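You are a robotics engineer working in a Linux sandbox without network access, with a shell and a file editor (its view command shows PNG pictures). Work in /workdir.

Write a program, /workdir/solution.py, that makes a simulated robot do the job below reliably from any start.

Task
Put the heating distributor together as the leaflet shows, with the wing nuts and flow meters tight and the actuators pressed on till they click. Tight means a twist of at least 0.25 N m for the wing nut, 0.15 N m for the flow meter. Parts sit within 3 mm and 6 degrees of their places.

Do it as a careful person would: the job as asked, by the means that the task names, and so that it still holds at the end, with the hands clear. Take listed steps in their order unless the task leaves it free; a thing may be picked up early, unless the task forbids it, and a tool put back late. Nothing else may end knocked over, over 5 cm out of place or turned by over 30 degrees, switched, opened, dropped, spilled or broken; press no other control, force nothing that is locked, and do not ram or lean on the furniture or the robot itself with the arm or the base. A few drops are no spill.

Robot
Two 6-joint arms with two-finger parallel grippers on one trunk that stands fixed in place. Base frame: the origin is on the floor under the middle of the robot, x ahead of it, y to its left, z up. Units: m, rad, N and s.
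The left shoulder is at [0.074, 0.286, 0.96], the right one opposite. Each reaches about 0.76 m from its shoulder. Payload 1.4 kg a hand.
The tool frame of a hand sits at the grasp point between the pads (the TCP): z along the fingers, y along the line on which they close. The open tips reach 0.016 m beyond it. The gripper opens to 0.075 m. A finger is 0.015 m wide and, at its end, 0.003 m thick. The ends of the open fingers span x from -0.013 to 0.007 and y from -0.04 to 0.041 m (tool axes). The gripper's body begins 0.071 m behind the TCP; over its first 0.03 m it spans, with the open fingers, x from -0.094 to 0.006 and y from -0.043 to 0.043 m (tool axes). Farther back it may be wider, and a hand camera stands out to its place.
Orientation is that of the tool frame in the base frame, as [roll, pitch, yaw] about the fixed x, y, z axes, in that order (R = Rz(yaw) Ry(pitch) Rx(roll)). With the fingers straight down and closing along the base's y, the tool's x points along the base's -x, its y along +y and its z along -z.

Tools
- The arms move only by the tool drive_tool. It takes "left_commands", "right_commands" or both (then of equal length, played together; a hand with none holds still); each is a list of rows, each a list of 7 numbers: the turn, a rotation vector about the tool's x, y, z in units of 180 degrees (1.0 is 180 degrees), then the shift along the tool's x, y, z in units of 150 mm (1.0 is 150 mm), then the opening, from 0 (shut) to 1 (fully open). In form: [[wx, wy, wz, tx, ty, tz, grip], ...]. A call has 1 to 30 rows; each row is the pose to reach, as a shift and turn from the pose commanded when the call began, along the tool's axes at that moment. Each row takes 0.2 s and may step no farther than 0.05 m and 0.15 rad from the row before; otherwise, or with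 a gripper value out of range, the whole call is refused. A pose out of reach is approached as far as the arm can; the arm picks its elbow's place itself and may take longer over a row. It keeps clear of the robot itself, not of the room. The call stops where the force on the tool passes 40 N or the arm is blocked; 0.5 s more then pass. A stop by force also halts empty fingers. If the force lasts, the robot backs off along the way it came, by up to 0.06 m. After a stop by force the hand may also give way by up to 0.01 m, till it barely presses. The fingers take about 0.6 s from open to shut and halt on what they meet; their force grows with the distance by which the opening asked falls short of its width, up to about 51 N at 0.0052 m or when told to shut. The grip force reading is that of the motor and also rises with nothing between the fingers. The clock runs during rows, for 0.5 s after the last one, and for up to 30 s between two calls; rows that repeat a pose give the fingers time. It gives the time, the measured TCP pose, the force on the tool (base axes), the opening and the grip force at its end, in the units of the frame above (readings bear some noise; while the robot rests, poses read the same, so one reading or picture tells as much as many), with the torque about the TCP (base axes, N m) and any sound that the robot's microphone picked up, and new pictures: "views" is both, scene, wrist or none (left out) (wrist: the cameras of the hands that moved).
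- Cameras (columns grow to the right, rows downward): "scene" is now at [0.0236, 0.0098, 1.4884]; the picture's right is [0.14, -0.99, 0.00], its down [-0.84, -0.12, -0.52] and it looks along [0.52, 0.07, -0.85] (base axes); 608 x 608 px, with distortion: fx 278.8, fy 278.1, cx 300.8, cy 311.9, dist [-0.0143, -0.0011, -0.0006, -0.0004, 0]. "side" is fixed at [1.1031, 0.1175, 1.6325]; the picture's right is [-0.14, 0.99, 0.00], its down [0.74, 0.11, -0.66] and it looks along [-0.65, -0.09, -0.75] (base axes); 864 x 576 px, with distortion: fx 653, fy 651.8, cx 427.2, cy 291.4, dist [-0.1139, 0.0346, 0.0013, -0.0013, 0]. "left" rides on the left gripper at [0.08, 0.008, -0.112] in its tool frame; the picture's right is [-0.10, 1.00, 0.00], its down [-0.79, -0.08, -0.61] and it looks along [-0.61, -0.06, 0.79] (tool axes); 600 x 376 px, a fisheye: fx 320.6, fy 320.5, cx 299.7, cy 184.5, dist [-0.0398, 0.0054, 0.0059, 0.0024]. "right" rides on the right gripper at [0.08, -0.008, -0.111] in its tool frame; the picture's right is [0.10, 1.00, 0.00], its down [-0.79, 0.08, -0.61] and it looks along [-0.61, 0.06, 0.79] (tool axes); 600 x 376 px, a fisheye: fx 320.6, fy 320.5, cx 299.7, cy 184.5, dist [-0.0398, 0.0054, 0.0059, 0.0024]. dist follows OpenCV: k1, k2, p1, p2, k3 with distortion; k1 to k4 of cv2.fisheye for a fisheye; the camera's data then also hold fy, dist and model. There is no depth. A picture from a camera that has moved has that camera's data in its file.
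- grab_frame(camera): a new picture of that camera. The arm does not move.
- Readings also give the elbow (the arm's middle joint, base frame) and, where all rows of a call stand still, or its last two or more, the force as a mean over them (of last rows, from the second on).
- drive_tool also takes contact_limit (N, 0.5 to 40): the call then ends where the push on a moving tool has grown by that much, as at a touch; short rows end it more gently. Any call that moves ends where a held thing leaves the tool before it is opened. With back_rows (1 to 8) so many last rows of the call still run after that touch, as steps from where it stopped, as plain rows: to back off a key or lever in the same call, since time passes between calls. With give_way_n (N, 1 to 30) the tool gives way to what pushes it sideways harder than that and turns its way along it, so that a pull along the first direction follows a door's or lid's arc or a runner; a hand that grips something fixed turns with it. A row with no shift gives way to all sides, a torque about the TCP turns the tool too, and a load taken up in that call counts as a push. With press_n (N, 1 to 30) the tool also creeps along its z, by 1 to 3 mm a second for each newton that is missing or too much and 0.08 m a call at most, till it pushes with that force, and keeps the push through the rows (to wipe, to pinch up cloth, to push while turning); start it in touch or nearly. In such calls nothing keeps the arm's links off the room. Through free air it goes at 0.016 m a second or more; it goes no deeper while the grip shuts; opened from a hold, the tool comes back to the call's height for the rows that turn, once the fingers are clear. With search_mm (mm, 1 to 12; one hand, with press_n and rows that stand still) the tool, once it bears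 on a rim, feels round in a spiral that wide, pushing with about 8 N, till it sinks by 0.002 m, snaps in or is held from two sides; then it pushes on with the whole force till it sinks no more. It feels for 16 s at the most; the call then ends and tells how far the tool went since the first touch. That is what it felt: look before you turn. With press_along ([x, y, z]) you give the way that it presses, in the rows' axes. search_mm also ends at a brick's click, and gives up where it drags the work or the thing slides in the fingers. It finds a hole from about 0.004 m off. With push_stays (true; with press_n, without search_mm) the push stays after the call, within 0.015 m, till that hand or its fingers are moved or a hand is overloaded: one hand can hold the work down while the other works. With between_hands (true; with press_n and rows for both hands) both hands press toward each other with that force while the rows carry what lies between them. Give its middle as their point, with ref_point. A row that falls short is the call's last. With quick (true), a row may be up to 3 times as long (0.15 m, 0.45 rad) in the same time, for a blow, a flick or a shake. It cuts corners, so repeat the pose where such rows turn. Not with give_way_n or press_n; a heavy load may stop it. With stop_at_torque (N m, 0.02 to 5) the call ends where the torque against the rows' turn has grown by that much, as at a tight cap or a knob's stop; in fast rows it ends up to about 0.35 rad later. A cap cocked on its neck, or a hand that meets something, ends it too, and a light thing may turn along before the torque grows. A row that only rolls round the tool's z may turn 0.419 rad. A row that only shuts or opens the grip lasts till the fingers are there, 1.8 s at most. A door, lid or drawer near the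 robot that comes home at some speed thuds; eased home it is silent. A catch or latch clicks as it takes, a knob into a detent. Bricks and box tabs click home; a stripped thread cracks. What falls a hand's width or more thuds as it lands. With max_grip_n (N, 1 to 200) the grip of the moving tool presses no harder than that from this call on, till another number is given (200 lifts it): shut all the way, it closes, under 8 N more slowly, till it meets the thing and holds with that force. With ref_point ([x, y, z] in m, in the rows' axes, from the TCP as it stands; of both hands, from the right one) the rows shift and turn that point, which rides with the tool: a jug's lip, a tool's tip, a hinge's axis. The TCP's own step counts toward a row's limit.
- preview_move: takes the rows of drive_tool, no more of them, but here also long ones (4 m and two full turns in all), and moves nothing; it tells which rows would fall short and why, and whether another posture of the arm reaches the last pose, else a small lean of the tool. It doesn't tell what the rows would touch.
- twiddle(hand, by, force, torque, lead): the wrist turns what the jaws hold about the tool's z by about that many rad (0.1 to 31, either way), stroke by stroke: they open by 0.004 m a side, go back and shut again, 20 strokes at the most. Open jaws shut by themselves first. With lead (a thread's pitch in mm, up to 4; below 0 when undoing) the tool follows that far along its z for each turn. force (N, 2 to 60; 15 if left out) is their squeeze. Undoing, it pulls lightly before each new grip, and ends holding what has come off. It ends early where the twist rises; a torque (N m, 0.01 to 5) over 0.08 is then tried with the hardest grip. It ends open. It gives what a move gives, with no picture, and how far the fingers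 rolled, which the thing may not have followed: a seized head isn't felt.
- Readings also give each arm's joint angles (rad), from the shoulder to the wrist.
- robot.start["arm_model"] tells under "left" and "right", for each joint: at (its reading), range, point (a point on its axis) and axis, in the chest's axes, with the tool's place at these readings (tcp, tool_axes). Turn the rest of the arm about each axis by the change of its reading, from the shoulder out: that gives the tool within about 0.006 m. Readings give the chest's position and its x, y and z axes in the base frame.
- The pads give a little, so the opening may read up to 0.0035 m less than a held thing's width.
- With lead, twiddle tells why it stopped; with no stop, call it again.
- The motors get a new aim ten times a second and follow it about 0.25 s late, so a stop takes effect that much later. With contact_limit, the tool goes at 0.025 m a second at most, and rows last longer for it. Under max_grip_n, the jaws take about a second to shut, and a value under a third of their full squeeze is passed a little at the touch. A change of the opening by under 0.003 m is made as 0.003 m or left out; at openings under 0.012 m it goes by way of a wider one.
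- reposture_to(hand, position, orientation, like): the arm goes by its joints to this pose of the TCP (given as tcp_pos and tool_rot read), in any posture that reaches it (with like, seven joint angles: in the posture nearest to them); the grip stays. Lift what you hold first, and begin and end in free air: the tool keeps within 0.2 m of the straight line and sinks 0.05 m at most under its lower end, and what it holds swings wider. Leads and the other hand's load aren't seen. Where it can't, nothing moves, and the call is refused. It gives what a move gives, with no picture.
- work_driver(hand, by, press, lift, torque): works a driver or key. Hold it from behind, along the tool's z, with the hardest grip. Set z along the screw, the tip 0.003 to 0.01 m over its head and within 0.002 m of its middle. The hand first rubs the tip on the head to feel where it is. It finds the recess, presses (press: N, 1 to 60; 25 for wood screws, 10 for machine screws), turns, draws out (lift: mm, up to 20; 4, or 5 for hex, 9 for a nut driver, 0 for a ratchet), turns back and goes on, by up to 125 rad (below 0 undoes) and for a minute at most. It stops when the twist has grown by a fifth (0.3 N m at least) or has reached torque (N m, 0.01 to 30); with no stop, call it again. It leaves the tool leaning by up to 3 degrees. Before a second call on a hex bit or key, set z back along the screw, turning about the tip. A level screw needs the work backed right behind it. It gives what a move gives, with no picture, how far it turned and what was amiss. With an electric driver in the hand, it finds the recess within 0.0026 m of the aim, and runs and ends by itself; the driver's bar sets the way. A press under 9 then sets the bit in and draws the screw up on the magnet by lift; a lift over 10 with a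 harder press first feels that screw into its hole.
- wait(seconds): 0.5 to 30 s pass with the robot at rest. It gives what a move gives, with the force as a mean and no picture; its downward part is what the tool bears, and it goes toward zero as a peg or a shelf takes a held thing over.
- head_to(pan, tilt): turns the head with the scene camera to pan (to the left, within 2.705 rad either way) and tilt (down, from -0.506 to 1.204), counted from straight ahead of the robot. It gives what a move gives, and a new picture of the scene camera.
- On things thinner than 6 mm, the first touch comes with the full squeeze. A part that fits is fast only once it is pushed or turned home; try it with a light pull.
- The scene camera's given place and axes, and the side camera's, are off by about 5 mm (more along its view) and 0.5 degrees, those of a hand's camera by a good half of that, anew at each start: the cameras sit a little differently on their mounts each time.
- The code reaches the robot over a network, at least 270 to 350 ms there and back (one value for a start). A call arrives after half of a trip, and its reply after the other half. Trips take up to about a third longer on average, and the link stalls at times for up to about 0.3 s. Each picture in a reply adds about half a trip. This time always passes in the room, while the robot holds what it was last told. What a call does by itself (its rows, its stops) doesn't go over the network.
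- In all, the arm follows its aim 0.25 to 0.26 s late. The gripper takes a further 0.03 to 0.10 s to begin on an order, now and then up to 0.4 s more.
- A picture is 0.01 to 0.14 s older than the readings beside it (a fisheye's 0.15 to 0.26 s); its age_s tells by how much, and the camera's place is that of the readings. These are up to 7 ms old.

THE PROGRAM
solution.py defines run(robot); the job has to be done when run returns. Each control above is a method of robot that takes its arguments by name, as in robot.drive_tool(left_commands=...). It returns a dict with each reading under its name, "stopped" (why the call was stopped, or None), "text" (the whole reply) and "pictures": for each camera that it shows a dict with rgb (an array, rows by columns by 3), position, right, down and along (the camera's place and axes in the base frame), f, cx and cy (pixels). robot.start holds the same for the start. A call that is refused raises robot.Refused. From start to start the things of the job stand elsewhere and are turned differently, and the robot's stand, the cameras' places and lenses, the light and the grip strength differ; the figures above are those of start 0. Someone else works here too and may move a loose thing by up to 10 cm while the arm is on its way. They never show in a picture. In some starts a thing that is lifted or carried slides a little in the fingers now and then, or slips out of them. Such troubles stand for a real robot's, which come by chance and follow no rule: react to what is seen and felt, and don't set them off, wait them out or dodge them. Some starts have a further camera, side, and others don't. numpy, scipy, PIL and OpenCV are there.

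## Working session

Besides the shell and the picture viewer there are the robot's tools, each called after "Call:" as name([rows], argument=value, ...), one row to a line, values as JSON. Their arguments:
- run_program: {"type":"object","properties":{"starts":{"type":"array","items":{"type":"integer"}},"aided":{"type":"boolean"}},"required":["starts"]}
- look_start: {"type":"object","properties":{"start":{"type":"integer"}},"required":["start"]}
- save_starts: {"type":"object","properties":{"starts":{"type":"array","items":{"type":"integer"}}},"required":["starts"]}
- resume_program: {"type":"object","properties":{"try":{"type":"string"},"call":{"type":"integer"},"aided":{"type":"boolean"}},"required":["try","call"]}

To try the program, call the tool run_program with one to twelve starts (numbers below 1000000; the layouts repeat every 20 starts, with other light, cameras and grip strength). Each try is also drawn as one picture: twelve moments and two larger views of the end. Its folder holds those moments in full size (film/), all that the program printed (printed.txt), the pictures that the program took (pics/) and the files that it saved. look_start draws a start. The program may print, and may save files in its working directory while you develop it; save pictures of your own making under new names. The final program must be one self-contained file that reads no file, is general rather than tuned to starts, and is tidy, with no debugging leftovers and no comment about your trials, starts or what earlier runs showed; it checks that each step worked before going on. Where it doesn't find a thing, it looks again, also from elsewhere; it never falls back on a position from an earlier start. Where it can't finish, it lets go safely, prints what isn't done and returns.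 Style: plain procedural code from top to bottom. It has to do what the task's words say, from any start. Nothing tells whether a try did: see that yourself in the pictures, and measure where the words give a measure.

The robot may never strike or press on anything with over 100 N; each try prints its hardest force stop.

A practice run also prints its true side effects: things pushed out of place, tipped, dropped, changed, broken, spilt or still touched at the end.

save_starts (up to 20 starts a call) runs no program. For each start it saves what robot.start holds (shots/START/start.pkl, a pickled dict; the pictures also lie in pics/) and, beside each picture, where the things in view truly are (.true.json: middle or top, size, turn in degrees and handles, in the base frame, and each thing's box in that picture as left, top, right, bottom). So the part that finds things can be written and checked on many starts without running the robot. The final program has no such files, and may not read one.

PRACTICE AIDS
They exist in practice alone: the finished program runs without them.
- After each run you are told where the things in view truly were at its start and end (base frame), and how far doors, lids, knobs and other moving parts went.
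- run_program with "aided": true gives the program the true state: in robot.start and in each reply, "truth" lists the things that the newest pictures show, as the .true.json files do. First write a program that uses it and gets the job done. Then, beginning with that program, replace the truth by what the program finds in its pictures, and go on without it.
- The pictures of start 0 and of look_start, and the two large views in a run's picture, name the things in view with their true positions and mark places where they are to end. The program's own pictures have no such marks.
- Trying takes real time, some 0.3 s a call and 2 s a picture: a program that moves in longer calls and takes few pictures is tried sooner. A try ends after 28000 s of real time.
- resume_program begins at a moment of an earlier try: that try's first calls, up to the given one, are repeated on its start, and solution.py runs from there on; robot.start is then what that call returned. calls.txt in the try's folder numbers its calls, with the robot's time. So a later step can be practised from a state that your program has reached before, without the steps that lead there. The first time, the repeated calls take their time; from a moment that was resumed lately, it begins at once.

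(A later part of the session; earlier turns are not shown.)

```bash
cd /workdir && cat src/p6_carry.py
```

```text
# ---------------------------------------------------------------- planning grasps

TIPS = np.array([[0.0059, 0, 0.016], [-0.0075, 0, 0.0145]])
# For each small part, lying and standing: how far up its axis it is held, how deep the fingertips go, and its width.
HOLDS = {'nut': ((0.0145, 0.0075, 0.041), (0.0055, 0.004, 0.016)), 'meter': ((0.026, 0.009, 0.026), (0.025, 0.007, 0.026)),
         'actuator': ((0.033, 0.01, 0.04), (0.033, 0.012, 0.04))}
# Points by which a part may be pinched just to move it, the best first.
PINCHES = {'nut': [0.011 * Z], 'meter': [0.03 * Z, 0.046 * Z, 0.057 * Z, 0.006 * Z], 'actuator': [0.026 * Z, 0.04 * Z, 0.009 * Z],
           'strap': [0.012 * Z + y * Y for y in (0, 0.035, -0.035, 0.065, -0.065)]}
AZIMUTHS = np.arange(12) * np.pi / 6
ROLLING_ROOM = 0.026


def tip_pose(point, rotation):
    """Tool pose with the fingertips' lowest corner at a point."""
    return pose(point - rotation @ min(TIPS, key=lambda tip: (rotation @ tip)[2]), rotation)


def pad_pose(contact, rotation, depth):
    """Tool pose with a point well inside the pads, and the fingertips `depth` below it."""
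    down = -rotation[2]
    spots = [np.array([x, 0, ((TIPS @ down).max() - depth - x * down[0]) / down[2]]) for x in np.arange(0.003, -0.009, -0.001)]
    spot = max(spots, key=lambda p: min(0.006, 0.0062 - p[0], 0.0153 + 0.11 * p[0] - p[2], 0.81 * p[0] - 0.585 * p[2] + 0.0146))
    return pose(contact - rotation @ spot, rotation)


def new_grasp(tool, width, cost, rough=False, fits=True):
    """A way to hold a thing: the tool in its frame, and its width. `fits`: whether it will do for fitting the thing."""
    return SimpleNamespace(tool=tool, width=width, cost=cost, rough=rough, fits=fits and not rough,
                           corners=apply(tool, hand_corners(round(width + 0.011, 3))))


@functools.lru_cache(None)
def grasps(kind, posture):
    """The grasps that suit a kind in a posture."""
    frame, found = postures(kind)[posture], []
    for tilt, turn in itertools.product(np.radians(np.arange(-55, 61, 5)), (0, np.pi)):
        if kind in BARS and posture:
            tools = [pose(rotation=frame.T) @ tip_pose(np.array([x, 0, -0.004]), pointing(turn, tilt))
                     for x in np.arange(-0.033, -0.016, 0.001)]
            found.append(max((new_grasp(tool, 0.034, abs(tilt), fits=False) for tool in tools), key=lambda grasp: leeway(kind, grasp)))
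        elif kind in BARS:
            found.append(new_grasp(tip_pose(np.array([-0.012, 0, -0.01]), pointing(turn, tilt)), 0.034, abs(tilt)))
            for skew in (0, 0.25, -0.25, 0.5, -0.5):
                point = Z * 0.0185 + 0.003 * np.sign(tilt + 0.1) * spin(2, turn + np.pi / 2 + skew)[:, 0]
                tool = tip_pose(point, pointing(turn + np.pi / 2 + skew, tilt))
                found.append(new_grasp(tool, 0.027, 4 + 2 * abs(tilt) + 8 * abs(skew)))
        elif kind == 'strap':
            for along, lean in itertools.product((-0.045, 0, 0.045), (0, 0.15, -0.15, 0.3, -0.3, 0.45, -0.45)):
                rotation = pointing(turn + np.pi / 2, tilt)
                tool = tip_pose(np.array([0, along + 0.008 * rotation[1, 2], -0.0095 + 0.007 * abs(lean)]), rotation)
                cost = 0.5 * abs(tilt) + 30 * abs(along) + 8 * abs(lean) + 40 * lean ** 2
                found.append(new_grasp(pose(0.0135 * Z, spin(1, lean)) @ tool, 0.022, cost))
        else:
            along, depth, width = HOLDS[kind][posture == 1]
            contact = frame[:, 2] * along
            depth = min(depth, contact[2] - (SHAPES[kind].triangles @ frame[2]).min() - 0.0005)
            tool = pose(rotation=frame.T) @ pad_pose(contact, pointing(turn, tilt), depth)
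            found.append(new_grasp(tool, width, 0, fits=kind != 'nut' or posture == 1))
    return [grasp for grasp in found if leeway(kind, grasp) > 0]


def leeway(kind, grasp):
    """The room between the open hand and the very thing that it is about to take."""
    points, room = hand_points(grasp.width + 0.011)
    return spare(SHAPES[kind], apply(grasp.tool, points), room) + 0.0015


def span(kind, relative):
    """The least and greatest y of what a thing at a pose in the tool frame has between the fingers."""
    points = apply(relative, load_points(kind))
    between = points[(points[:, 0] < 0.01) & (points[:, 0] > 0.7 * points[:, 2] - 0.023) & (points[:, 2] < 0.02), 1]
    return between.min(initial=0), between.max(initial=0)


def pinches(hand, thing, where):
    """Rough grasps of a thing as it lies, askew or by one end: good enough to bring it within easier reach.

    A wing nut is only pinched about square: by its wings, or by the faces of its hub above them.
    """
    options, lying = [], abs(where[2, 2]) < 0.7
    axis = heading(where[:3, 1 if thing.kind == 'strap' else 2 if lying else 0])
    for point, skew, tilt, lean in itertools.product(PINCHES[thing.kind], np.arange(24) * np.pi / 12,
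                                                     np.radians(np.arange(-40, 61, 5)), (0, 0.25, -0.25)):
        rotation = spin(2, axis + skew) @ spin(0, lean) @ pointing(0, tilt)
        cost = 4 + 3 * abs(np.sin(2 * skew)) + 2 * abs(np.sin(skew)) + 8 * abs(lean) + 80 * np.linalg.norm(point - PINCHES[thing.kind][0])
        contact = apply(where, point)
        if thing.kind == 'nut' and lying and abs(np.sin(skew)) > 0.9:
            contact = apply(where, 0.0046 * Z) + 0.008 * Z
        if thing.kind != 'nut' or abs(np.sin(2 * skew)) < 0.6:
            options.append((cost, pose(contact - rotation @ (-0.001, 0, 0.009), rotation)))
    found = []
    for k in np.argsort([cost for cost, _ in options] + reach_cost(hand, np.array([tool for _, tool in options]), 0.04)):
        cost, tool = options[k]
        if len(found) == 12 or not np.isfinite(reach_cost(hand, tool, 0.04)):
            break
        low, high = span(thing.kind, inverse(tool) @ where)
        grasp = new_grasp(inverse(where) @ tool @ pose(Y * (low + high) / 2), high - low, cost, rough=True)
        if grasp.width < 0.066 and leeway(thing.kind, grasp) > 0 and room_for(hand, grasp, thing, where, grasp.width + 0.011) >= 0:
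            found.append(grasp)
    return found


def reach_cost(hand, tools, least=0.08):
    """The cost of having a hand at tool poses and just above them: high near the joints' limits and where it failed."""
    margin = np.minimum(slack(hand, solve_many(hand, tools)), slack(hand, solve_many(hand, lifted(tools, 0.035))))
    cost = np.where(margin > least, np.maximum(0, 0.4 - margin) / 0.3, np.inf)
    for tool in S.arm[hand].failures:
        close = np.linalg.norm(tools[..., :3, 3] - tool[:3, 3], axis=-1) < 0.07
        cost = cost + 3 * (close & ((tools[..., :3, :3] * tool[:3, :3]).sum((-1, -2)) > 2.96))
    return cost


def room_for(hand, grasp, thing, where, width):
    """Spare room for the arm that takes or leaves a thing at a pose."""
    tool, least = where @ grasp.tool, 1.0
    for stage in (tool, backed(tool, 0.02), backed(tool, 0.04), lifted(tool, 0.018), lifted(tool, 0.035)):
        q = solve_many(hand, stage)
        points, room = arm_points(hand, q, min(width, 0.075))
        if slack(hand, q) < 0.03 or (points[:, 2] - room).min() < TABLE - 0.002:
            return -1.0
        least = min(least, gap(points, room, [thing], 0.008, 0))
        if least < 0:
            break
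    return least


def stopovers(thing, goal, shunned):
    """Poses in which a thing may be left for a new grasp.

    Each comes with its cost, its pose once it is let go, and a key that is the same for all that end up alike.
    """
    kind, posture, stops = thing.kind, posture_of(thing.kind, thing.pose), []
    lying = posture if kind == 'nut' and posture != 1 else 0
    for number, (spot, cost) in enumerate(free_spots(thing, shunned)):
        cost += np.linalg.norm(spot - middle(thing)) + np.linalg.norm(spot - goal)
        for azimuth in AZIMUTHS:
            flat = laid(kind, spot, azimuth, lying)
            stops.append((flat, cost + (kind == 'nut'), flat, (number, azimuth, 0)))
            for pitch in {'nut': (0, 0.25, 0.5), 'meter': (0,), 'actuator': (0,)}.get(kind, ()):
                tipped = set_on(thing.shape, spin(2, azimuth) @ spin(0, pitch), spot, TABLE)
                stops.append((tipped, cost + 2 * pitch + (kind == 'meter'), laid(kind, spot, azimuth, 1),
                              (number, azimuth * (kind == 'nut'), 1)))
    return stops + cradles(thing) if kind in BARS else stops


def cradles(bar):
    """Stopovers on the rest, where a bar that is set down on a lower edge rolls upright."""
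    stops = []
    for side, turn in itertools.product((-0.044, 0.044), (0, np.pi)):
        upright = things_of('rest')[0].pose @ pose((0, side, 0.051), spin(2, turn))
        for roll in (0, 0.25, -0.25, 0.35, -0.35, 0.45, -0.45, 0.55, -0.55):
            edge = np.array([0, -0.0145 * np.sign(roll), -0.017])
            stops.append((upright @ pose(edge, spin(0, roll)) @ pose(-edge), 1 + 6 * roll ** 2, upright, ('rest', side, turn)))
    return stops


def plan_carry(thing, goals, shunned=None):
    """The first step of the cheapest way to bring a thing to one of the goals, laying it down between grasps.

    Without goals, any place on the table will do that is far from the shunned points.
    """
    kind, where = thing.kind, settled(thing.kind, thing.pose)
    posture = posture_of(kind, where)
    turns = AZIMUTHS if kind in SMALL[1:] and posture else [0, 0.25, -0.25] if kind == 'strap' else [0]
    starts = [turned_about(where, centre_of(thing.shape, where), turn) for turn in turns]
    families = {posture, 1, 0 if kind != 'nut' or posture == 1 else 1} if kind in SMALL else {0, posture * (kind in BARS)}
    ways = [(hand, grasp) for hand in HANDS for family in families for grasp in grasps(kind, family)]
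    plan = cheapest_way(thing, starts, goals, [], ways) if goals else None
    if plan is None or plan.cost > 9.5:
        stops = stopovers(thing, (goals + [where])[0][:3, 3], shunned)
        plan = cheapest_way(thing, starts, goals, stops, ways)
        if (plan is None or plan.cost > 24) and kind in PINCHES:
            ways += [(hand, grasp) for hand in HANDS for grasp in pinches(hand, thing, where)]
            plan = cheapest_way(thing, starts, goals, stops, ways)
    return plan


def way_costs(thing, poses, ends, hand, grasp):
    """What it costs to take or leave a thing with a grasp in each of the poses, obstacles aside."""
    cost, tools = np.full(len(poses), np.inf), poses @ grasp.tool
    usable = (poses[:, 2, :3] @ grasp.corners.T).min(1) + poses[:, 2, 3] > TABLE - 0.002
    usable[ends] &= grasp.fits
    if grasp.fits and thing.kind in BARS:
        usable &= poses[:, 2, 2] > 0.975
    if grasp.rough:
        usable &= poses[:, 2, :3] @ poses[0, 2, :3] > 0.99
        usable[1:ends.stop] = False
    cost[usable] = 2 + grasp.cost / 2 + reach_cost(hand, tools[usable], 0.04 if grasp.rough else 0.08)
    tilt, glance = np.arccos(np.clip(-tools[ends, 2, :3] @ np.array([Z, (-0.61, 0, 0.79)]).T, -1, 1)).T
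    cost[ends] += 20 * np.maximum(0, tilt - 0.9) + 6 * np.maximum(0, glance - 1.0)
    return cost


def cheapest_steps(cost, first, toll, group, restful, last, count):
    """The cheapest chain of up to `count` carries as (way, pose) pairs, the first pair first, and its cost.

    `cost` is by way and pose; `first`, `toll` and `last` are what it costs to begin at, stop at and end at each pose.
    A thing left at a pose may be taken up again at the restful poses of the same group.
    """
    total, origin, steps, poses = first, np.arange(len(first)), [], np.arange(len(first))
    for _ in range(count):
        source = (total + cost).argmin(1)
        taken = total[source] + cost[range(len(cost)), source]
        live = np.append(np.nonzero(np.isfinite(taken))[0], 0)
        way = live[(taken[live, None] + cost[live]).argmin(0)]
        total = taken[way] + cost[way, poses] + toll
        steps.append((total + last, source, way, origin))
        order, best = np.argsort(-total), np.zeros(group.max() + 1, int)
        best[group[order]] = order
        origin = best[group]
        total = np.where(restful, total[origin], np.inf).astype(np.float32)
    number = int(np.argmin([step[0].min() for step in steps]))
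    at, used = steps[number][0].argmin(), []
    for _, source, way, origin in steps[number::-1]:
        used = [(way[at], source[way[at]]), (way[at], at)] + used
        at = origin[source[way[at]]]
    return used, steps[number][0].min()


def cheapest_way(thing, starts, goals, stops, ways):
    """Search over ways to hold a thing and poses to leave it in; room is checked where the best chain so far needs it."""
    poses, ends = np.array(starts + goals + [stop[0] for stop in stops]), slice(len(starts), len(starts) + len(goals))
    keys, opening_at, free = {}, {}, {}
    group = np.array([keys.setdefault(key, len(keys)) for key in list(range(ends.stop)) + [stop[3] for stop in stops]])
    toll = np.r_[np.zeros(ends.stop), [stop[1] for stop in stops]]
    restful = np.array([False] * ends.stop + [np.abs(stop[0] - stop[2]).max() < 1e-6 for stop in stops])
    first, last = np.full((2, len(poses)), np.inf, np.float32)
    first[:ends.start] = [6 * apart(starts[0], start)[1] * (thing.kind == 'strap') for start in starts]
    last[ends if goals else slice(ends.stop, None)] = 0
    cost = np.array([way_costs(thing, poses, ends, *way) for way in ways], np.float32)
    for _ in range(400):
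        used, total = cheapest_steps(cost, first, toll, group, restful, last, 4 if goals and stops else 1)
        if not np.isfinite(total):
            break
        if all(pair in opening_at for pair in used):
            (k, start), (_, end) = used[:2]
            return SimpleNamespace(hand=ways[k][0], grasp=ways[k][1], turn=inverse(starts[0]) @ starts[start], goal=poses[end],
                                   width=opening_at[k, start], rest=stops[end - ends.stop][2] if end >= ends.stop else None,
                                   steps=len(used) // 2, cost=total)
        for at in {at for _, at in used if at >= ends.stop} - set(free):
            free[at] = lies_free(thing, poses[at])
            cost[:, at] += 0 if free[at] else np.inf
        for k, at in {(k, at) for way, at in used for k in range(max(0, way - 4), min(len(ways), way + 5))} - set(opening_at):
            (hand, grasp), room = ways[k], -1
            held = grasp.width + (0.008 * first[at] if at < ends.start else 0)
            extras = ((0.008, 0),) if ends.start <= at < ends.stop else ((0.018, 0), (0.011, 2))
            for extra, penalty in ((ROLLING_ROOM, 0),) if thing.kind in BARS and at >= ends.stop and not restful[at] else extras:
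                if room < 0.002 and np.isfinite(cost[k, at]):
                    room, opening_at[k, at] = room_for(hand, grasp, thing, poses[at], held + extra), min(0.075, held + extra)
                    added = np.inf if room < 0 else penalty + 5 * (1 - room / 0.008) ** 2
            if (k, at) in opening_at:
                cost[k, at] += added
                cost[k, ends.stop:] += 0.05 * min(added, 1) * (at >= ends.stop)
    return None
```

```bash
cd /workdir && cat rl.sh; for r in 043_start12 043_start15 042_start13; do ls runs/$r/pics | grep -c png; wc -l runs/$r/calls.txt; tail -1 runs/$r/calls.txt | cut -c1-150; tail -2 runs/$r/log.txt | cut -c1-200; done; cat src/dev.py | head -90
```

```text
#!/bin/sh
# rl.sh RUN [from-call]: condensed log
cut -c1-${3:-190} /workdir/runs/$1*/log.txt | sed 's/deg \[.*//; s/np.float64//g' | awk -v n=${2:-0} '{c=substr($1,2)+0; if(c>=n || substr($1,1,1)!="[") print}' | grep -v -e '] load' -e '] stand' -e '] hover' -e '] rim' -e '] LAND'
353
1481 runs/043_start12/calls.txt
1481 3256.8 s drive_tool
[1479 t3248] DONE actuator ([0.495, 0.084, 0.85], -8.0, 0)
[1479 t3248] checkpoint actuator3
712
2387 runs/043_start15/calls.txt
2387 4571.2 s drive_tool
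[2386 t4534] SETBACK there is no way to take the nut
[2386 t4534] SETBACK there is no way to take the nut
185
615 runs/042_start13/calls.txt
615 1600.5 s drive_tool
[614 t1584] SETBACK there is no way to take the nut
[614 t1584] SETBACK there is no way to take the nut
# ======================================================== development aids
import pickle, base64, zlib, time, sys, traceback
np.set_printoptions(precision=4,suppress=True,linewidth=170)
LOGF=None
def say(*a):
    global LOGF
    if LOGF is None: LOGF=open('log.txt','w')
    print('[%d t%.0f]'%(CALLS[0],S.reply['time']),*a,file=LOGF); LOGF.flush()
CALLS=[0]; VIEWS=[]
class Spy:
    def __init__(s,r): s.r=r; s.start=r.start; s.Refused=r.Refused
    def __getattr__(s,n):
        def f(**k):
            out=getattr(s.r,n)(**k); CALLS[0]+=1
            if n=='grab_frame':
                S.reply['truth']=out.get('truth')

            if out.get('stopped') or 'out of reach' in out.get('text','') or n in('twiddle',) or 'search_mm' in k or any(w in out.get('text','') for w in('sound','click','crack','thud','heard','microphone')):
                say('   >>',n,{a:b for a,b in k.items() if 'commands' not in a},out.get('stopped'),'|',' / '.join(l for l in out['text'].split('\n') if not l.startswith(('left','right','chest','head','time','truth','stopped')))[:600])
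            return out
        return f
def mm(v): return (np.array(v)*1000).round(1)
def deg(v): return np.degrees(v).round(1)
def err(a,b):
    return '%s mm %s deg'%(mm(b[:3,3]-a[:3,3]),deg(Rotation.from_matrix(b[:3,:3]@a[:3,:3].T).as_rotvec()))
def force(h): return S.reply.get(h+'_mean force',S.reply[h+'_ft_force']),S.reply[h+'_wrist_torque']
def draw(view,scene,scale=1.0,others=None):
    im=cv2.resize(view.rgb[:,:,::-1],None,fx=scale,fy=scale,interpolation=cv2.INTER_CUBIC)
    for k,(m,T) in enumerate(scene):
        e=outline(view,m,T,view.screens+[s for j,s in enumerate(scene) if j!=k])[0]
        for u,v in pixels(view,apply(T,e[:,:3])).reshape(-1,2):
            cv2.circle(im,(int(((u+.5)*scale-.5)*16),int(((v+.5)*scale-.5)*16)),9,(0,255,0),-1,cv2.LINE_AA,4)
    return im
def snap(view,tag):
    VIEWS.append(dict(call=CALLS[0],tag=tag,view={k:v for k,v in vars(view).items() if k not in('linear','screens','match')},width=opening(view.camera) if view.camera in HANDS else 0,
        things=[(t.kind,t.pose.copy()) for t in S.things if t.kind in SHAPES],truth=S.reply.get('truth')))
def checkpoint(name):
    keep={k:v for k,v in vars(S).items() if k not in('robot','reply','things','arm')}
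    keep['things']=[{k:v for k,v in vars(t).items() if k not in('shape','evicted')} for t in S.things]
    keep['arm']={h:SimpleNamespace(**{**vars(a),'load':None if a.load is None else S.things.index(a.load)}) for h,a in S.arm.items()}
    for k in('table','clutter','bare'): keep[k]=keep[k].clip(-.1,.1).astype(np.float16)
    pickle.dump((CALLS[0],keep),open('ck_%s.pkl'%name,'wb')); say('checkpoint',name)
def unpack(raw):
    CALLS[0],keep=pickle.loads(raw); S.balance={}; vars(S).update(keep); S.things=[]
    for k in('table','clutter','bare'):
        if k in keep: setattr(S,k,keep[k].astype(float))
    for t in keep['things']:
        t=t if isinstance(t,dict) else vars(t)
        if t['kind'] in SHAPES: vars(add_thing(t['kind'],t['pose'])).update({k:v for k,v in t.items() if k!='shape'})
    for k,v in dict(blanks=[],snapped=False,bare=keep.get('bare',keep['clutter']).astype(float)).items(): vars(S).setdefault(k,v)
    for a in S.arm.values():
        for k,v in dict(failures=[],target=None,taken=a.hold).items(): vars(a).setdefault(k,v)
        a.base=getattr(a,'base',pose(getattr(a,'shift',np.zeros(3)))); a.load=None if a.load is None else S.things[a.load]
def restore(robot,blob):
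    unpack(zlib.decompress(base64.b64decode(blob))); S.robot=robot; S.reply=robot.start
NAMES={'distributor stand':'stand','red flow bar':'red bar','blue return bar':'blue bar','clamp strap':'strap','wing nut':'nut','flow meter':'meter','valve actuator':'actuator','meter holder':'holder','bar rest':'rest'}
def truth(kind=None):
    T=S.reply.get('truth') or []
    return [(t['name'],t['centre'],t['yaw'],t['tilt']) for t in T if kind is None or NAMES.get(t['name'])==kind]
job=run
def run(robot):
    robot=Spy(robot)
    try:
        if RESUME: restore(robot,RESUME)
        main(robot)
    except Exception:
        say(traceback.format_exc()); print(traceback.format_exc()[-600:])
    finally:
        for v in VIEWS: v['view']['rgb']=cv2.imencode('.png',v['view']['rgb'])[1]; v['view']['lens']={k:x for k,x in v['view']['lens'].items() if k!='rgb'}
        pickle.dump(VIEWS,open('views.pkl','wb'))
def near(thing):
    t=min(truth(thing.kind),key=lambda t:np.linalg.norm(np.array(t[1])-middle(thing)),default=None)
    return t and t[1:]
def tilts(T): return '%.0f/%.0f'%(deg(np.arccos(-T[2,2])),deg(np.arccos(-T[2,:3]@[-.61,0,.79])))
def where_truly(h,seat,thing=None):
    if not AIDED[0]: return ''
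    thing=thing or S.arm[h].load
    if seat is None and thing.kind!='nut': return ''
    S.robot.grab_frame(camera=h); t=near(thing); b=truth(FITTINGS[thing.kind].base)
    if not t or not b or seat is None: return t
    R=spin(2,np.radians(b[0][2])); c=R.T@(np.array(t[0])-b[0][1])+([0,0,.053] if thing.kind in BARS+('strap','nut') else [-.017,0,-.003])
    return 'true',mm(c-seat[:3,3]),t[1:]
AIDED=[0]
```

```bash
cd /workdir && cat src/p4_plan.py && sed -n 95,149p src/p5_calib.py
```

```text
# ---------------------------------------------------------------- keeping clear

PARKED = {hand: np.array([yaw, -0.3, 1.9, 1.1, 0, 0]) for hand, yaw in zip(HANDS, (1.3, -1.3))}


def hand_points(width):
    """Points on the hand at an opening, and the room that each needs."""
    return hand_points_mm(3 * int(np.ceil(width / 0.003 - 0.01)))


@functools.lru_cache(None)
def hand_points_mm(width):
    fingers = skin(finger_shape(width), 0.005)
    tips = [(x, side * (width / 2000 + y), z) for side in (-1, 1) for x, y, z in ((.006, .003, .016), (-.0075, .002, .0145))]
    fingers = np.vstack([fingers, tips])
    body = np.vstack([skin(palm_shape(width), 0.016), skin(CAMERA, 0.016)])
    wrist = np.linspace(-LINKS[5], (-0.044, 0, -0.125), 3)
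    return np.vstack([fingers, body, wrist]), np.r_[0.001 + 0.05 * (0.016 - fingers[:, 2]), [0.007] * len(body), [0.045] * 3]


@functools.lru_cache(None)
def hand_corners(width):
    """The outermost points of the hand and of the room that it needs."""
    points, room = hand_points(width)
    points = (points[:, None] + room[:, None, None] * unit(np.array(list(itertools.product((-1, 0, 1), repeat=3))))).reshape(-1, 3)
    return points[ConvexHull(points).vertices]


@functools.lru_cache(None)
def load_points(kind):
    return skin(SHAPES[kind], 0.012 if 'bar' in kind else 0.006)


def arm_points(hand, q, width):
    tool, points, _ = chain(hand, q)
    near, room = hand_points(width)
    links = [np.linspace(points[2], points[3], 8), np.linspace(points[3], points[4], 3)]
    return np.vstack([apply(tool, near)] + links), np.r_[room, np.full(11, 0.045)]


def spare(form, points, room, enough=0.03):
    """The least spare room between a shape and points in its frame."""
    outside = np.maximum(form.low - points, points - form.high).max(1)
    near = outside - room < enough
    if not near.any():
        return enough
    beyond = np.maximum.reduceat(points[near] @ form.planes[:, :3].T + form.planes[:, 3], form.first, axis=1).min(1)
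    return min(enough, (np.maximum(beyond, outside[near]) - room[near]).min())


def gap(points, room, left_out=(), enough=0.03, floor=TABLE):
    """The least spare room between points and the table, the trunk and the things."""
    room = np.broadcast_to(room, len(points))
    least = min((points[:, 2] - room).min() - floor, spare(TRUNK, points, room + 0.012, enough))
    least = min(least, (np.maximum(on_map(S.clutter, points), points[:, 2] - TABLE - 0.04) - room).min())
    low, high = points.min(0) - room.max() - enough, points.max(0) + room.max() + enough
    for thing in S.things:
        corners = apply(thing.pose, thing.shape.corners)
        if (corners.max(0) > low).all() and (corners.min(0) < high).all() and thing not in left_out:
            least = spare(thing.shape, (points - thing.pose[:3, 3]) @ thing.pose[:3, :3], room, least)
    return least


def lies_free(thing, where):
    """Whether a thing can be laid down at a pose."""
    points = apply(where, load_points(thing.kind))
    if thing.kind in BARS and ground_level(thing.kind, where[:3, 3]) > TABLE:
        return gap(points, 0.005, [thing] + things_of('rest')) > 0
    feet = points[points[:, 2] < TABLE + 0.012]
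    return on_map(S.table, feet).min() > 0.005 and gap(points + Z * np.clip(TABLE + 0.013 - points[:, 2:], 0, 1), 0.012, [thing]) > 0


def free_spots(thing, shunned=None):
    """Places on the table within easy reach, each with a cost for being near the edge or anything else."""
    spots = np.array(list(itertools.product(np.arange(0.22, 0.66, 0.03), np.arange(-0.5, 0.7, 0.04), [TABLE])))
    spots = spots[(on_map(S.table, spots) > 0.025) & (spots[:, 1] > things_of('stand')[0].pose[1, 3] - 0.48)]
    found = []
    for spot in spots:
        if min(radius(hand, spot) for hand in HANDS) < 0.58 and (shunned is None or np.linalg.norm((shunned - spot)[:, :2], axis=1).min() > 0.08):
            room = min(gap(spot + np.outer([0.01, 0.03], Z), 0, [thing], 0.06, 0), on_map(S.bare, spot) + 0.02)
            if room > 0.028:
                found.append((spot, 3 * max(0, 1 - on_map(S.table, spot) / 0.07) + 3 * (1 - room / 0.06)))
    return found


def arm_gap(hand, q, width, left_out=()):
    return gap(*arm_points(hand, q, width), left_out)


def travel_gap(hand, q):
    """Spare room round the arm and its load."""
    arm = S.arm[hand]
    if arm.load is None:
        return arm_gap(hand, q, max(arm.width, opening(hand)))
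    points, room = arm_points(hand, q, opening(hand))
    carried = apply(forward(hand, q) @ arm.hold, load_points(arm.load.kind))
    return gap(np.vstack([points, carried]), np.r_[room, np.full(len(carried), 0.002)], [arm.load])


def sweep(hand, start, goal, stride):
    """Evenly spaced joint positions after `start` up to `goal`, with the tool about `stride` apart."""
    count = int(max(np.abs(goal - start) * [0.5, 0.4, 0.35, 0.3, 0.25, 0.25]) / stride) + 1
    return list(np.linspace(start, goal, count + 1)[1:])


def route(hand, goal, margin=0.02):
    """Corners of a way to a joint position that keeps `margin` clear, or as clear as its ends are."""
    start = joints(hand)
    ends = [(forward(hand, q)[:3, 3], travel_gap(hand, q) - 0.002) for q in (start, goal)]

    def passable(a, b):
        for q in sweep(hand, a, b, 0.015):
            point = forward(hand, q)[:3, 3]
            if travel_gap(hand, q) < min([margin] + [spare + 8 * margin * np.linalg.norm(point - end) for end, spare in ends]):
                return False
        return True

    def ways_out(q):
        tool = forward(hand, q)
        outs = [solve_joints(hand, lifted(backed(tool, back), up), 0.05)
                for back, up in ((0, 0.04), (0.05, 0), (0, 0.09), (0.06, 0.06), (0, 0.15), (0.1, 0.1))]
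        outs += [q + [0, -0.4, 0.3, 0, 0, 0], q + [0, -0.7, 0.5, 0, 0, 0]]
        return [q] + [out for out in outs if out is not None and slack(hand, out) > 0.05 and passable(q, out)]

    if passable(start, goal):
        return [start, goal]
    pairs = sorted(itertools.product(ways_out(start), ways_out(goal)),
                   key=lambda pair: np.abs(np.diff([start, *pair, goal], axis=0)).max(1).sum())
    for a, b in pairs:
        if passable(a, b):
            return [start, a, b, goal]
    for a, b in pairs[::-1] * 3:
        between = (a + b) / 2 + S.random.normal(0, 0.3, 6) + [0, -0.3, 0, 0, 0, 0]
        if slack(hand, between) > 0.05 and passable(a, between) and passable(between, b):
            return [start, a, between, b, goal]
    if margin > 0.005:
        return route(hand, goal, margin / 2)
    raise failure(hand, 'no clear way for the %s arm' % hand)


def travel(hand, goal, margin=0.02, width=None):
    """Go to a joint position, round whatever is in the way."""
    arm = S.arm[hand]
    if goal is not PARKED[hand]:
        park(HANDS[hand == 'left'])
    arm.target = forward(hand, goal)
    corners = route(hand, goal, margin)
    stride = 0.035 if arm.load is None else 0.022
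    path = [q for a, b in zip(corners, corners[1:]) if b is not a for q in sweep(hand, a, b, stride)]
    if not follow(hand, path[:-1] + sweep(hand, ([corners[0]] + path)[-2], goal, stride / 2.5), width):
        raise failure(hand, 'the %s arm was stopped on its way' % hand)


def park(hand):
    if np.abs(joints(hand) - PARKED[hand]).max() > 0.2:
        travel(hand, PARKED[hand], 0.028)


        view = look_at(expected, roll, 0.28 if thing.kind in BARS else 0.22)
        if view:
            there = locate(view, thing)
            found |= there
            observe(view, thing)
            snap(view, 'inspect')
            plain = in_sight(view, thing, thing.pose) > (0.6 if there else 0.9)
            if plain and (np.linalg.norm(middle(thing) - expected) < 0.035 if there else roll):
                break
    return found


def find_again(thing):
    """Search for a thing that is not where it was: from the head, then with the hands all over the table."""
    ways, last = range(len(postures(thing.kind))), middle(thing)
    for hand in HANDS:
        park(hand)
    view = look('scene')
    snap(view, 'again')
    for _, where in candidates(view, thing.kind, 6, ways, [thing])[:3]:
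        thing.pose, thing.seen = where, 1.0
        if inspect(thing):
            return
    spots = np.array(list(itertools.product(np.arange(0.28, 0.8, 0.12), np.arange(-0.45, 0.8, 0.17), [TABLE])))
    for spot in sorted(spots[on_map(S.table, spots) > 0], key=lambda spot: np.linalg.norm(spot - last))[:20]:
        view = look_at(spot, 0, 0.26)
        for _, where in candidates(view, thing.kind, 3, ways, [thing]) if view else []:
            thing.pose, thing.seen = where, 1.0
            if locate(view, thing):
                return
    raise Setback('the %s is nowhere to be seen' % thing.kind)


def get_bearings():
    """Find everything from the head, calibrate the arms on the stand, then look closely at each part."""
    for hand in HANDS:
        follow(hand, sweep(hand, joints(hand), PARKED[hand], 0.035))
    S.reply, S.things, S.head = S.robot.head_to(pan=0.2, tilt=1.0), [], np.eye(4)
    view = look('scene')
    survey(view)
    map_clutter(view)
    snap(view, 'head')
    calibrate()
    stand = things_of('stand')[0]
    S.head = stand.pose @ inverse(S.stand_seen)
    view.pose = S.head @ view.pose
    for thing in S.things:
        thing.pose = thing.pose if thing is stand else S.head @ thing.pose
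    map_table(view)
    map_clutter(view)
    for thing in sorted(things_of('strap', *BARS, *SMALL), key=lambda thing: middle(thing)[1]):
        if thing.seen > 0.33:
            inspect(thing)
```

```bash
cd /workdir && for r in 043_start12 043_start15 043_start19 042_start3 042_start14 042_start0; do echo == $r; grep -n -e 'stroke plan' -e 'DONE nut' -e 'DONE meter' -e 'come tight' runs/$r/log.txt | cut -c1-120; done
```

```text
== 043_start12
422:[552 t1050] stroke plan nut left 0.0 90.0 180.0
452:[667 t1370] DONE nut ([0.389, 0.137, 0.841], -83.0, 0)
477:[715 t1486] stroke plan nut left 40.0 45.0 90.0
557:[954 t1967] DONE nut ([0.599, 0.141, 0.841], -14.0, 0)
601:[1000 t2052] stroke plan meter left 0.0 90.0 180.0
619:[1046 t2200] DONE meter ([0.444, 0.193, 0.857], 91.0, 0)
664:[1105 t2327] stroke plan meter left 40.0 80.0 160.0
684:[1151 t2481] DONE meter ([0.544, 0.194, 0.857], 80.0, 0)
743:[1233 t2642] stroke plan meter left 16.0 90.0 180.0
762:[1280 t2791] DONE meter ([0.494, 0.194, 0.857], 58.0, 0)
== 043_start15
186:[313 t716] stroke plan nut left 40.0 45.0 90.0
508:[1073 t2028] SETBACK the nut does not come tight
752:[1498 t2762] stroke plan nut left 40.0 45.0 90.0
1057:[2258 t4082] SETBACK the nut does not come tight
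== 043_start19
235:[420 t1042] stroke plan nut left 48.0 75.0 150.0
261:[511 t1276] DONE nut ([0.59, 0.215, 0.843], 0.0, 0)
318:[606 t1459] stroke plan nut left 44.0 45.0 90.0
665:[1402 t2862] SETBACK the nut does not come tight
== 042_start3
137:[239 t540] stroke plan nut left 0.0 90.0 180.0
167:[356 t858] DONE nut ([0.511, 0.311, 0.841], 173.0, 0)
224:[441 t1022] stroke plan nut left 8.0 90.0 180.0
253:[551 t1333] DONE nut ([0.492, 0.101, 0.841], -3.0, 0)
295:[597 t1428] stroke plan meter left 24.0 80.0 160.0
317:[645 t1588] DONE meter ([0.561, 0.252, 0.857], -114.0, 0)
358:[700 t1696] stroke plan meter left 40.0 75.0 155.0
378:[747 t1851] DONE meter ([0.551, 0.152, 0.857], -113.0, 0)
419:[814 t1999] stroke plan meter left 16.0 75.0 150.0
440:[862 t2151] DONE meter ([0.556, 0.202, 0.857], 179.0, 0)
== 042_start14
173:[302 t678] stroke plan nut left 8.0 90.0 180.0
204:[417 t981] DONE nut ([0.513, 0.294, 0.841], -132.0, 0)
239:[489 t1122] stroke plan nut left 32.0 75.0 150.0
274:[601 t1410] DONE nut ([0.524, 0.084, 0.841], 61.0, 0)
329:[669 t1540] stroke plan meter left 40.0 65.0 130.0
352:[722 t1698] DONE meter ([0.577, 0.141, 0.857], 135.0, 0)
393:[785 t1832] stroke plan meter left 32.0 40.0 105.0
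420:[846 t2002] DONE meter ([0.574, 0.191, 0.857], -131.0, 0)
461:[919 t2158] stroke plan meter left 40.0 30.0 105.0
488:[981 t2330] DONE meter ([0.571, 0.241, 0.857], 119.0, 0)
== 042_start0
424:[668 t1311] stroke plan nut left 24.0 80.0 160.0
458:[780 t1616] DONE nut ([0.54, 0.165, 0.841], 90.0, 0)
498:[870 t1797] stroke plan nut right 58.0 70.0 140.0
529:[985 t2096] DONE nut ([0.539, -0.046, 0.841], 46.0, 0)
570:[1045 t2214] stroke plan meter left 52.0 55.0 110.0
596:[1113 t2407] DONE meter ([0.594, 0.059, 0.857], -155.0, 0)
641:[1179 t2548] stroke plan meter left 46.0 40.0 100.0
669:[1245 t2724] DONE meter ([0.595, 0.109, 0.857], -166.0, 0)
717:[1312 t2856] stroke plan meter right 58.0 50.0 100.0
746:[1385 t3048] DONE meter ([0.594, 0.009, 0.857], -169.0, 0)
```

```bash
cd /workdir && cat src/p2_shapes.py | sed -n 60,170p
```

```text
        across = (side * 95, side * 115)
        solids += [box(across, (-75, 75), (18, 50), STEEL, 6), box(across, (-93, 93), (18, 21), STEEL, 0),
                   rod([(3.9, 50), (3.9, 105), (3, 106)], STEEL, (side * 105, 0, 0), sides=12, pitch=3)]
        solids += [box(across, (y - 2, y + 2), (50, 70), STEEL, 0) for y in (-75, -35, 35, 75)]
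    return shape(solids)


def rest_shape():
    """The wooden cradles in which the bars wait, at y = -44 and 44."""
    solids = [box((-115, 115), (-72, 72), (0, 4), BEECH, 5)]
    for side in (-1, 1):
        across = (side * 95, side * 115)
        solids += [box(across, (-70, 70), (4, 34), BEECH, 5)] + [box(across, (y - 3, y + 3), (34, 40), BEECH) for y in (-67, -21, 21, 67)]
    return shape(solids)


def bar_shape(colour):
    """Origin in the middle of the tube, bosses up, valve end at -x."""
    section = [(y * a, z * b) for y, z in ((16.9, 12), (15.5, 15.5), (12, 16.9)) for a in (-1, 1) for b in (-1, 1)]
    solids = [solid([(x, y, z) for x in (-119, 119) for y, z in section], STEEL, 6),
              rod([(21, 119), (21, 130)], BRASS, turn=ALONG_X, sides=8), box((130, 138), (-7.3, 7.3), (-7.3, 7.3), BRASS),
              rod([(21, -130), (21, -119)], BRASS, turn=ALONG_X, sides=8),
              rod([(13.9, -168), (13.9, -130)], STEEL, turn=ALONG_X, sides=14, pitch=4),
              box((-172, -127.3), (-5.3, 5.3), (23.8, 33.8), colour)]
    solids += [box((-90, 90), (side * 16.9, side * 17.1), (-5.2, 5.2), colour, 5) for side in (-1, 1)]
    for x in (-50, 0, 50):
        r = 13 if colour == RED else 13.9
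        solids += [rod([(10, -41), (10, -16.9)], BRASS, (x, 0, 0), sides=10, pitch=4),
                   rod([(r, 16.9), (r, 27.3), (r - 0.7, 28)], BRASS, (x, 0, 0))]
    return shape(solids)


def strap_shape():
    """Origin on the table under the hole, length along y."""
    hole = [(4.9 * np.cos(a), 4.9 * np.sin(a)) for a in np.linspace(0, 2 * np.pi, 13)]
    rim = [(11, 0), (11, 6), (11, 77), (0, 77), (-11, 77), (-11, 6), (-11, 0)]
    rim += [(-x, -y) for x, y in rim[1:]]
    plate = [solid([(x, y, z) for x, y in hole[k:k + 2] + rim[k:k + 2] for z in (12, 15)], STEEL) for k in range(12)]
    return shape(plate + [box((-11, 11), (side * 74, side * 77), (0, 12), STEEL) for side in (-1, 1)])


def nut_shape():
    """Like the other small parts: origin in the middle of the underside, axis along z. Wings along x."""
    outline = [(7, 2.3), (17.3, 7.8), (20.7, 16.5), (17.7, 21.2), (12, 20.2), (6, 9.5)]
    wings = [solid([(side * x, y, z) for x, z in outline for y in (-2.1, 2.1)], STEEL, 1.2) for side in (-1, 1)]
    return shape([rod([(8.2, 0), (8.2, 9.2)], STEEL, pitch=1.5)] + wings)


def meter_shape():
    return shape([rod([(5.9, 0), (6.8, 1), (6.8, 11)], BRASS, sides=14), rod([(11.6, 11), (11.6, 16)], BRASS, sides=12),
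                  rod([(11.5, 16), (13, 17.5), (13, 32.5), (11.5, 34)], RED),
                  rod([(7.2, 34), (7.2, 62), (5.2, 64)], GLASS, sides=14)])


def actuator_shape():
    return shape([rod([(18, 0), (18, 14.7)], GREY, sides=24),
                  rod([(18, 14.7), (20, 17.2), (20, 45.6), (16.4, 50)], WHITE, sides=24),
                  rod([(7.4, 50), (7.4, 52.5)], BLUE, sides=14)])


@functools.lru_cache(None)
def finger_shape(width):
    """Both fingers in the tool frame at an opening in mm."""
    tip = [(5.9, 0, 16), (5.9, 3, 16), (-7.5, 0, 14.5), (-7.5, 2, 14.5)]
    knee = [(7, 0, -11), (-25.9, 0, -11), (6.1, 7.6, -11), (-25.9, 4, -11)]
    root = [(7, 4, -50), (7.1, 22.5, -50), (-54, 0, -50), (-54, 20, -50)]
    return shape([solid([(x, side * (width / 2 + y), z) for x, y, z in corners], HAND, pitch)
                  for side in (-1, 1) for corners, pitch in ((tip + knee, 1.5), (knee + root, 3))])


@functools.lru_cache(None)
def palm_shape(width):
    """Finger carriers, body and camera in the tool frame."""
    reach = max(43, width / 2 + 30)
    return shape([box((-95, 8), (-reach, reach), (-71, -52), HAND, 0), box((-94, 8), (-44, 44), (-101, -71), HAND, 0)])


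CAMERA = shape([solid([(x, y, z) for x, z in ((69.7, -120), (90.3, -104), (85.6, -140.5), (106, -124.6)) for y in (-21, 21)],
                      HAND, 0), box((-15, 72), (-15, 15), (-134, -114), HAND, 0)])
SHAPES = {'stand': stand_shape(), 'red bar': bar_shape(RED), 'blue bar': bar_shape(BLUE), 'strap': strap_shape(),
          'nut': nut_shape(), 'meter': meter_shape(), 'actuator': actuator_shape(),
          'holder': shape([box((-92, 92), (-28, 28), (0, 22), BEECH)]),
          'rest': rest_shape(),
          'leaflet': shape([solid([(x, y, z) for x in (-215, 215) for y, z in ((0, 0), (175, 255), (195, 255), (195, 0))], WHITE, 10)])}
TRUNK = shape([box((-80, 145), (-445, 445), (815, 875), HAND, 0), box((-70, 70), (-70, 70), (0, 1500), HAND, 0)])


class Thing:
    """Something on the table. `seen`: from how far a hand last saw it. `place`: its pose on its base, once there."""
    place, seen, turned, done = None, 1.0, 0.0, False


def add_thing(kind, where):
    thing = Thing()
    thing.kind, thing.pose, thing.shape, thing.evicted = kind, where, SHAPES[kind], []
    S.things.append(thing)
    return thing


def things_of(*kinds):
    return [thing for thing in S.things if thing.kind in kinds]


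def centre_of(form, where):
    return apply(where, (form.low + form.high) / 2)


def middle(thing):
    return centre_of(thing.shape, thing.pose)
```

```bash
cd /workdir && sed -n 477,557p runs/043_start12/log.txt | grep STROKE | sed 's/np.float64//g' | awk '{print $5,$6,$7,$9,$(NF-2),$(NF-1),$NF, $(NF-3)}' | tail -32; echo; sed -n 186,508p runs/043_start15/log.txt | grep STROKE | sed 's/np.float64//g' | awk '{print $5,$6,$7,$9,$(NF-2),$(NF-1),$NF}' | head -75
```

```text
1944.0 0.0151 0.0151 0.11 0.842], 134.0, 0) 0.141,
1962.0 0.0151 0.0151 0.13 0.842], 116.0, 0) 0.141,
1980.0 0.0151 0.0151 0.08 0.842], 98.0, 0) 0.141,
1998.0 0.0392 0.0389 0.1 0.842], 78.0, 0) 0.141,
2016.0 0.0392 0.0389 0.09 0.842], 60.0, 0) 0.141,
2034.0 0.0392 0.0389 0.11 0.842], 42.0, 0) 0.141,
2052.0 0.0392 0.0386 0.11 0.842], 24.0, 0) 0.141,
2070.0 0.0392 0.0384 0.13 0.842], -3.0, 0) 0.141,
2088.0 0.0398 0.0398 0.08 0.842], -61.0, 0) 0.141,
2106.0 0.0398 0.0398 0.12 0.842], -79.0, 0) 0.141,
2124.0 0.0398 0.0398 0.09 0.842], -97.0, 0) 0.141,
2142.0 0.0398 0.0398 0.14 0.842], -114.0, 0) 0.141,
2160.0 0.0398 0.0151 0.0 0.842], -79.0, 0) 0.141,
2178.0 0.0398 0.0398 0.12 0.842], -98.0, 0) 0.141,
2196.0 0.0398 0.0395 0.11 0.842], -116.0, 0) 0.141,
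2214.0 0.0398 0.0395 0.12 0.842], -134.0, 0) 0.141,
2232.0 0.0398 0.0395 0.09 0.842], -152.0, 0) 0.141,
2250.0 0.0398 0.0395 0.1 0.841], -171.0, 0) 0.141,
2268.0 0.0151 0.0151 0.11 0.841], 171.0, 0) 0.141,
2286.0 0.0151 0.0151 0.11 0.841], 153.0, 0) 0.141,
2304.0 0.0151 0.0151 0.11 0.841], 135.0, 0) 0.141,
2322.0 0.0151 0.0151 0.13 0.841], 117.0, 0) 0.141,
2340.0 0.0151 0.0151 0.11 0.841], 99.0, 0) 0.141,
2358.0 0.0392 0.0392 0.12 0.841], 80.0, 0) 0.141,
2376.0 0.0392 0.0389 0.11 0.841], 61.0, 0) 0.141,
2394.0 0.0392 0.0389 0.25 0.841], 43.0, 0) 0.141,
2412.0 0.0392 0.0389 0.34 0.841], 25.0, 0) 0.141,
2430.0 0.0392 0.0389 0.45 0.841], 8.0, 0) 0.141,
2448.0 0.0148 0.016 0.22 0.841], 8.0, 0) 0.141,
2466.0 0.0148 0.0154 0.09 0.841], 8.0, 0) 0.141,
2484.0 0.0148 0.0151 0.53 0.841], 2.0, 0) 0.141,
2502.0 0.0148 0.0154 0.58 0.841], -14.0, 0) 0.141,

90.0 0.0239 0.0153 0.11 0.848], 91.0, 0)
180.0 0.0393 0.0153 0.0 0.848], 24.0, 0)
270.0 0.016 0.0151 0.14 0.848], -50.0, 0)
360.0 0.0153 0.0153 0.08 0.848], -89.0, 0)
450.0 0.0393 0.0153 0.02 0.847], -157.0, 0)
540.0 0.016 0.016 0.09 0.847], 118.0, 0)
630.0 0.0405 0.0403 0.13 0.847], 29.0, 0)
720.0 0.0158 0.0151 0.1 0.847], -50.0, 0)
810.0 0.0151 0.0151 0.12 0.846], -90.0, 0)
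900.0 0.0153 0.0153 0.11 0.846], 129.0, 0)
990.0 0.0393 0.0153 0.03 0.846], 168.0, 0)
1080.0 0.0149 0.0149 0.13 0.846], 89.0, 0)
1170.0 0.0151 0.0151 0.11 0.845], -50.0, 0)
1260.0 0.0151 0.0151 0.1 0.845], -89.0, 0)
1350.0 0.0393 0.0151 0.01 0.845], -150.0, 0)
1440.0 0.0158 0.0149 0.14 0.845], 130.0, 0)
1530.0 0.0151 0.0151 0.12 0.844], 90.0, 0)
1620.0 0.0149 0.0149 0.11 0.844], -50.0, 0)
1710.0 0.0391 0.0151 0.01 0.844], -15.0, 0)
1728.0 0.0151 0.0151 0.09 0.844], -18.0, 0)
1746.0 0.0151 0.0151 0.1 0.844], -36.0, 0)
1764.0 0.0151 0.0151 0.14 0.844], -54.0, 0)
1782.0 0.0151 0.0151 0.11 0.844], -72.0, 0)
1800.0 0.0151 0.0151 0.13 0.844], -90.0, 0)
1818.0 0.0151 0.0151 0.1 0.844], -158.0, 0)
1836.0 0.0151 0.0151 0.12 0.844], -176.0, 0)
1854.0 0.0151 0.0151 0.08 0.844], 166.0, 0)
1872.0 0.0151 0.0151 0.09 0.843], 148.0, 0)
1890.0 0.0151 0.0151 0.13 0.843], 130.0, 0)
1908.0 0.0151 0.0151 0.1 0.843], 162.0, 0)
1926.0 0.0151 0.0151 0.12 0.843], 143.0, 0)
1944.0 0.0151 0.0151 0.13 0.843], 125.0, 0)
1962.0 0.0151 0.0151 0.13 0.843], 108.0, 0)
1980.0 0.0151 0.0151 0.09 0.843], 89.0, 0)
1998.0 0.0151 0.0151 0.1 0.843], 21.0, 0)
2016.0 0.0151 0.0151 0.14 0.843], 4.0, 0)
2034.0 0.0151 0.0151 0.07 0.843], -15.0, 0)
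2052.0 0.0151 0.0151 0.12 0.843], -32.0, 0)
2070.0 0.0151 0.0151 0.09 0.843], -50.0, 0)
2088.0 0.0151 0.0151 0.09 0.843], -18.0, 0)
2106.0 0.0151 0.0151 0.11 0.843], -36.0, 0)
2124.0 0.0151 0.0151 0.1 0.843], -54.0, 0)
2142.0 0.0151 0.0151 0.08 0.843], -72.0, 0)
2160.0 0.0151 0.0151 0.11 0.843], -90.0, 0)
2178.0 0.0393 0.0389 0.08 0.843], -111.0, 0)
2196.0 0.0393 0.0216 -0.05 0.842], -164.0, 0)
2214.0 0.0393 0.0153 0.08 0.842], 165.0, 0)
2232.0 0.0393 0.0149 0.12 0.842], 148.0, 0)
2250.0 0.0393 0.0149 0.15 0.842], 130.0, 0)
2268.0 0.0149 0.0149 0.08 0.842], 161.0, 0)
2286.0 0.0149 0.0149 0.09 0.842], 143.0, 0)
2304.0 0.0149 0.0149 0.1 0.842], 125.0, 0)
2322.0 0.0149 0.0149 0.13 0.842], 107.0, 0)
2340.0 0.0149 0.0149 0.12 0.842], 89.0, 0)
2358.0 0.0149 0.0149 0.1 0.842], 18.0, 0)
2376.0 0.0149 0.0149 0.13 0.842], 1.0, 0)
2394.0 0.0149 0.0149 0.11 0.842], -17.0, 0)
2412.0 0.0149 0.0149 0.09 0.842], -34.0, 0)
2430.0 0.0149 0.0151 0.06 0.841], -53.0, 0)
2448.0 0.0399 0.0151 0.07 0.842], -18.0, 0)
2466.0 0.0399 0.0151 0.1 0.842], -35.0, 0)
2484.0 0.0399 0.0151 0.08 0.841], -53.0, 0)
2502.0 0.0399 0.0151 0.15 0.841], -71.0, 0)
2520.0 0.0399 0.0151 0.12 0.841], -89.0, 0)
2538.0 0.0395 0.0149 0.04 0.841], -163.0, 0)
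2556.0 0.0395 0.0149 0.08 0.841], 180.0, 0)
2574.0 0.0395 0.0147 0.1 0.841], 162.0, 0)
2592.0 0.0395 0.0149 0.28 0.841], 146.0, 0)
2610.0 0.0395 0.0149 0.32 0.841], 129.0, 0)
2628.0 0.0397 0.0244 -0.26 0.841], 135.0, 0)
2646.0 0.0397 0.0214 0.09 0.841], 135.0, 0)
2664.0 0.0397 0.0155 0.03 0.841], 135.0, 0)
2682.0 0.0397 0.016 0.11 0.841], 135.0, 0)
2700.0 0.0397 0.0151 0.32 0.841], 132.0, 0)
2718.0 0.0389 0.0233 -0.21 0.841], 137.0, 0)
```

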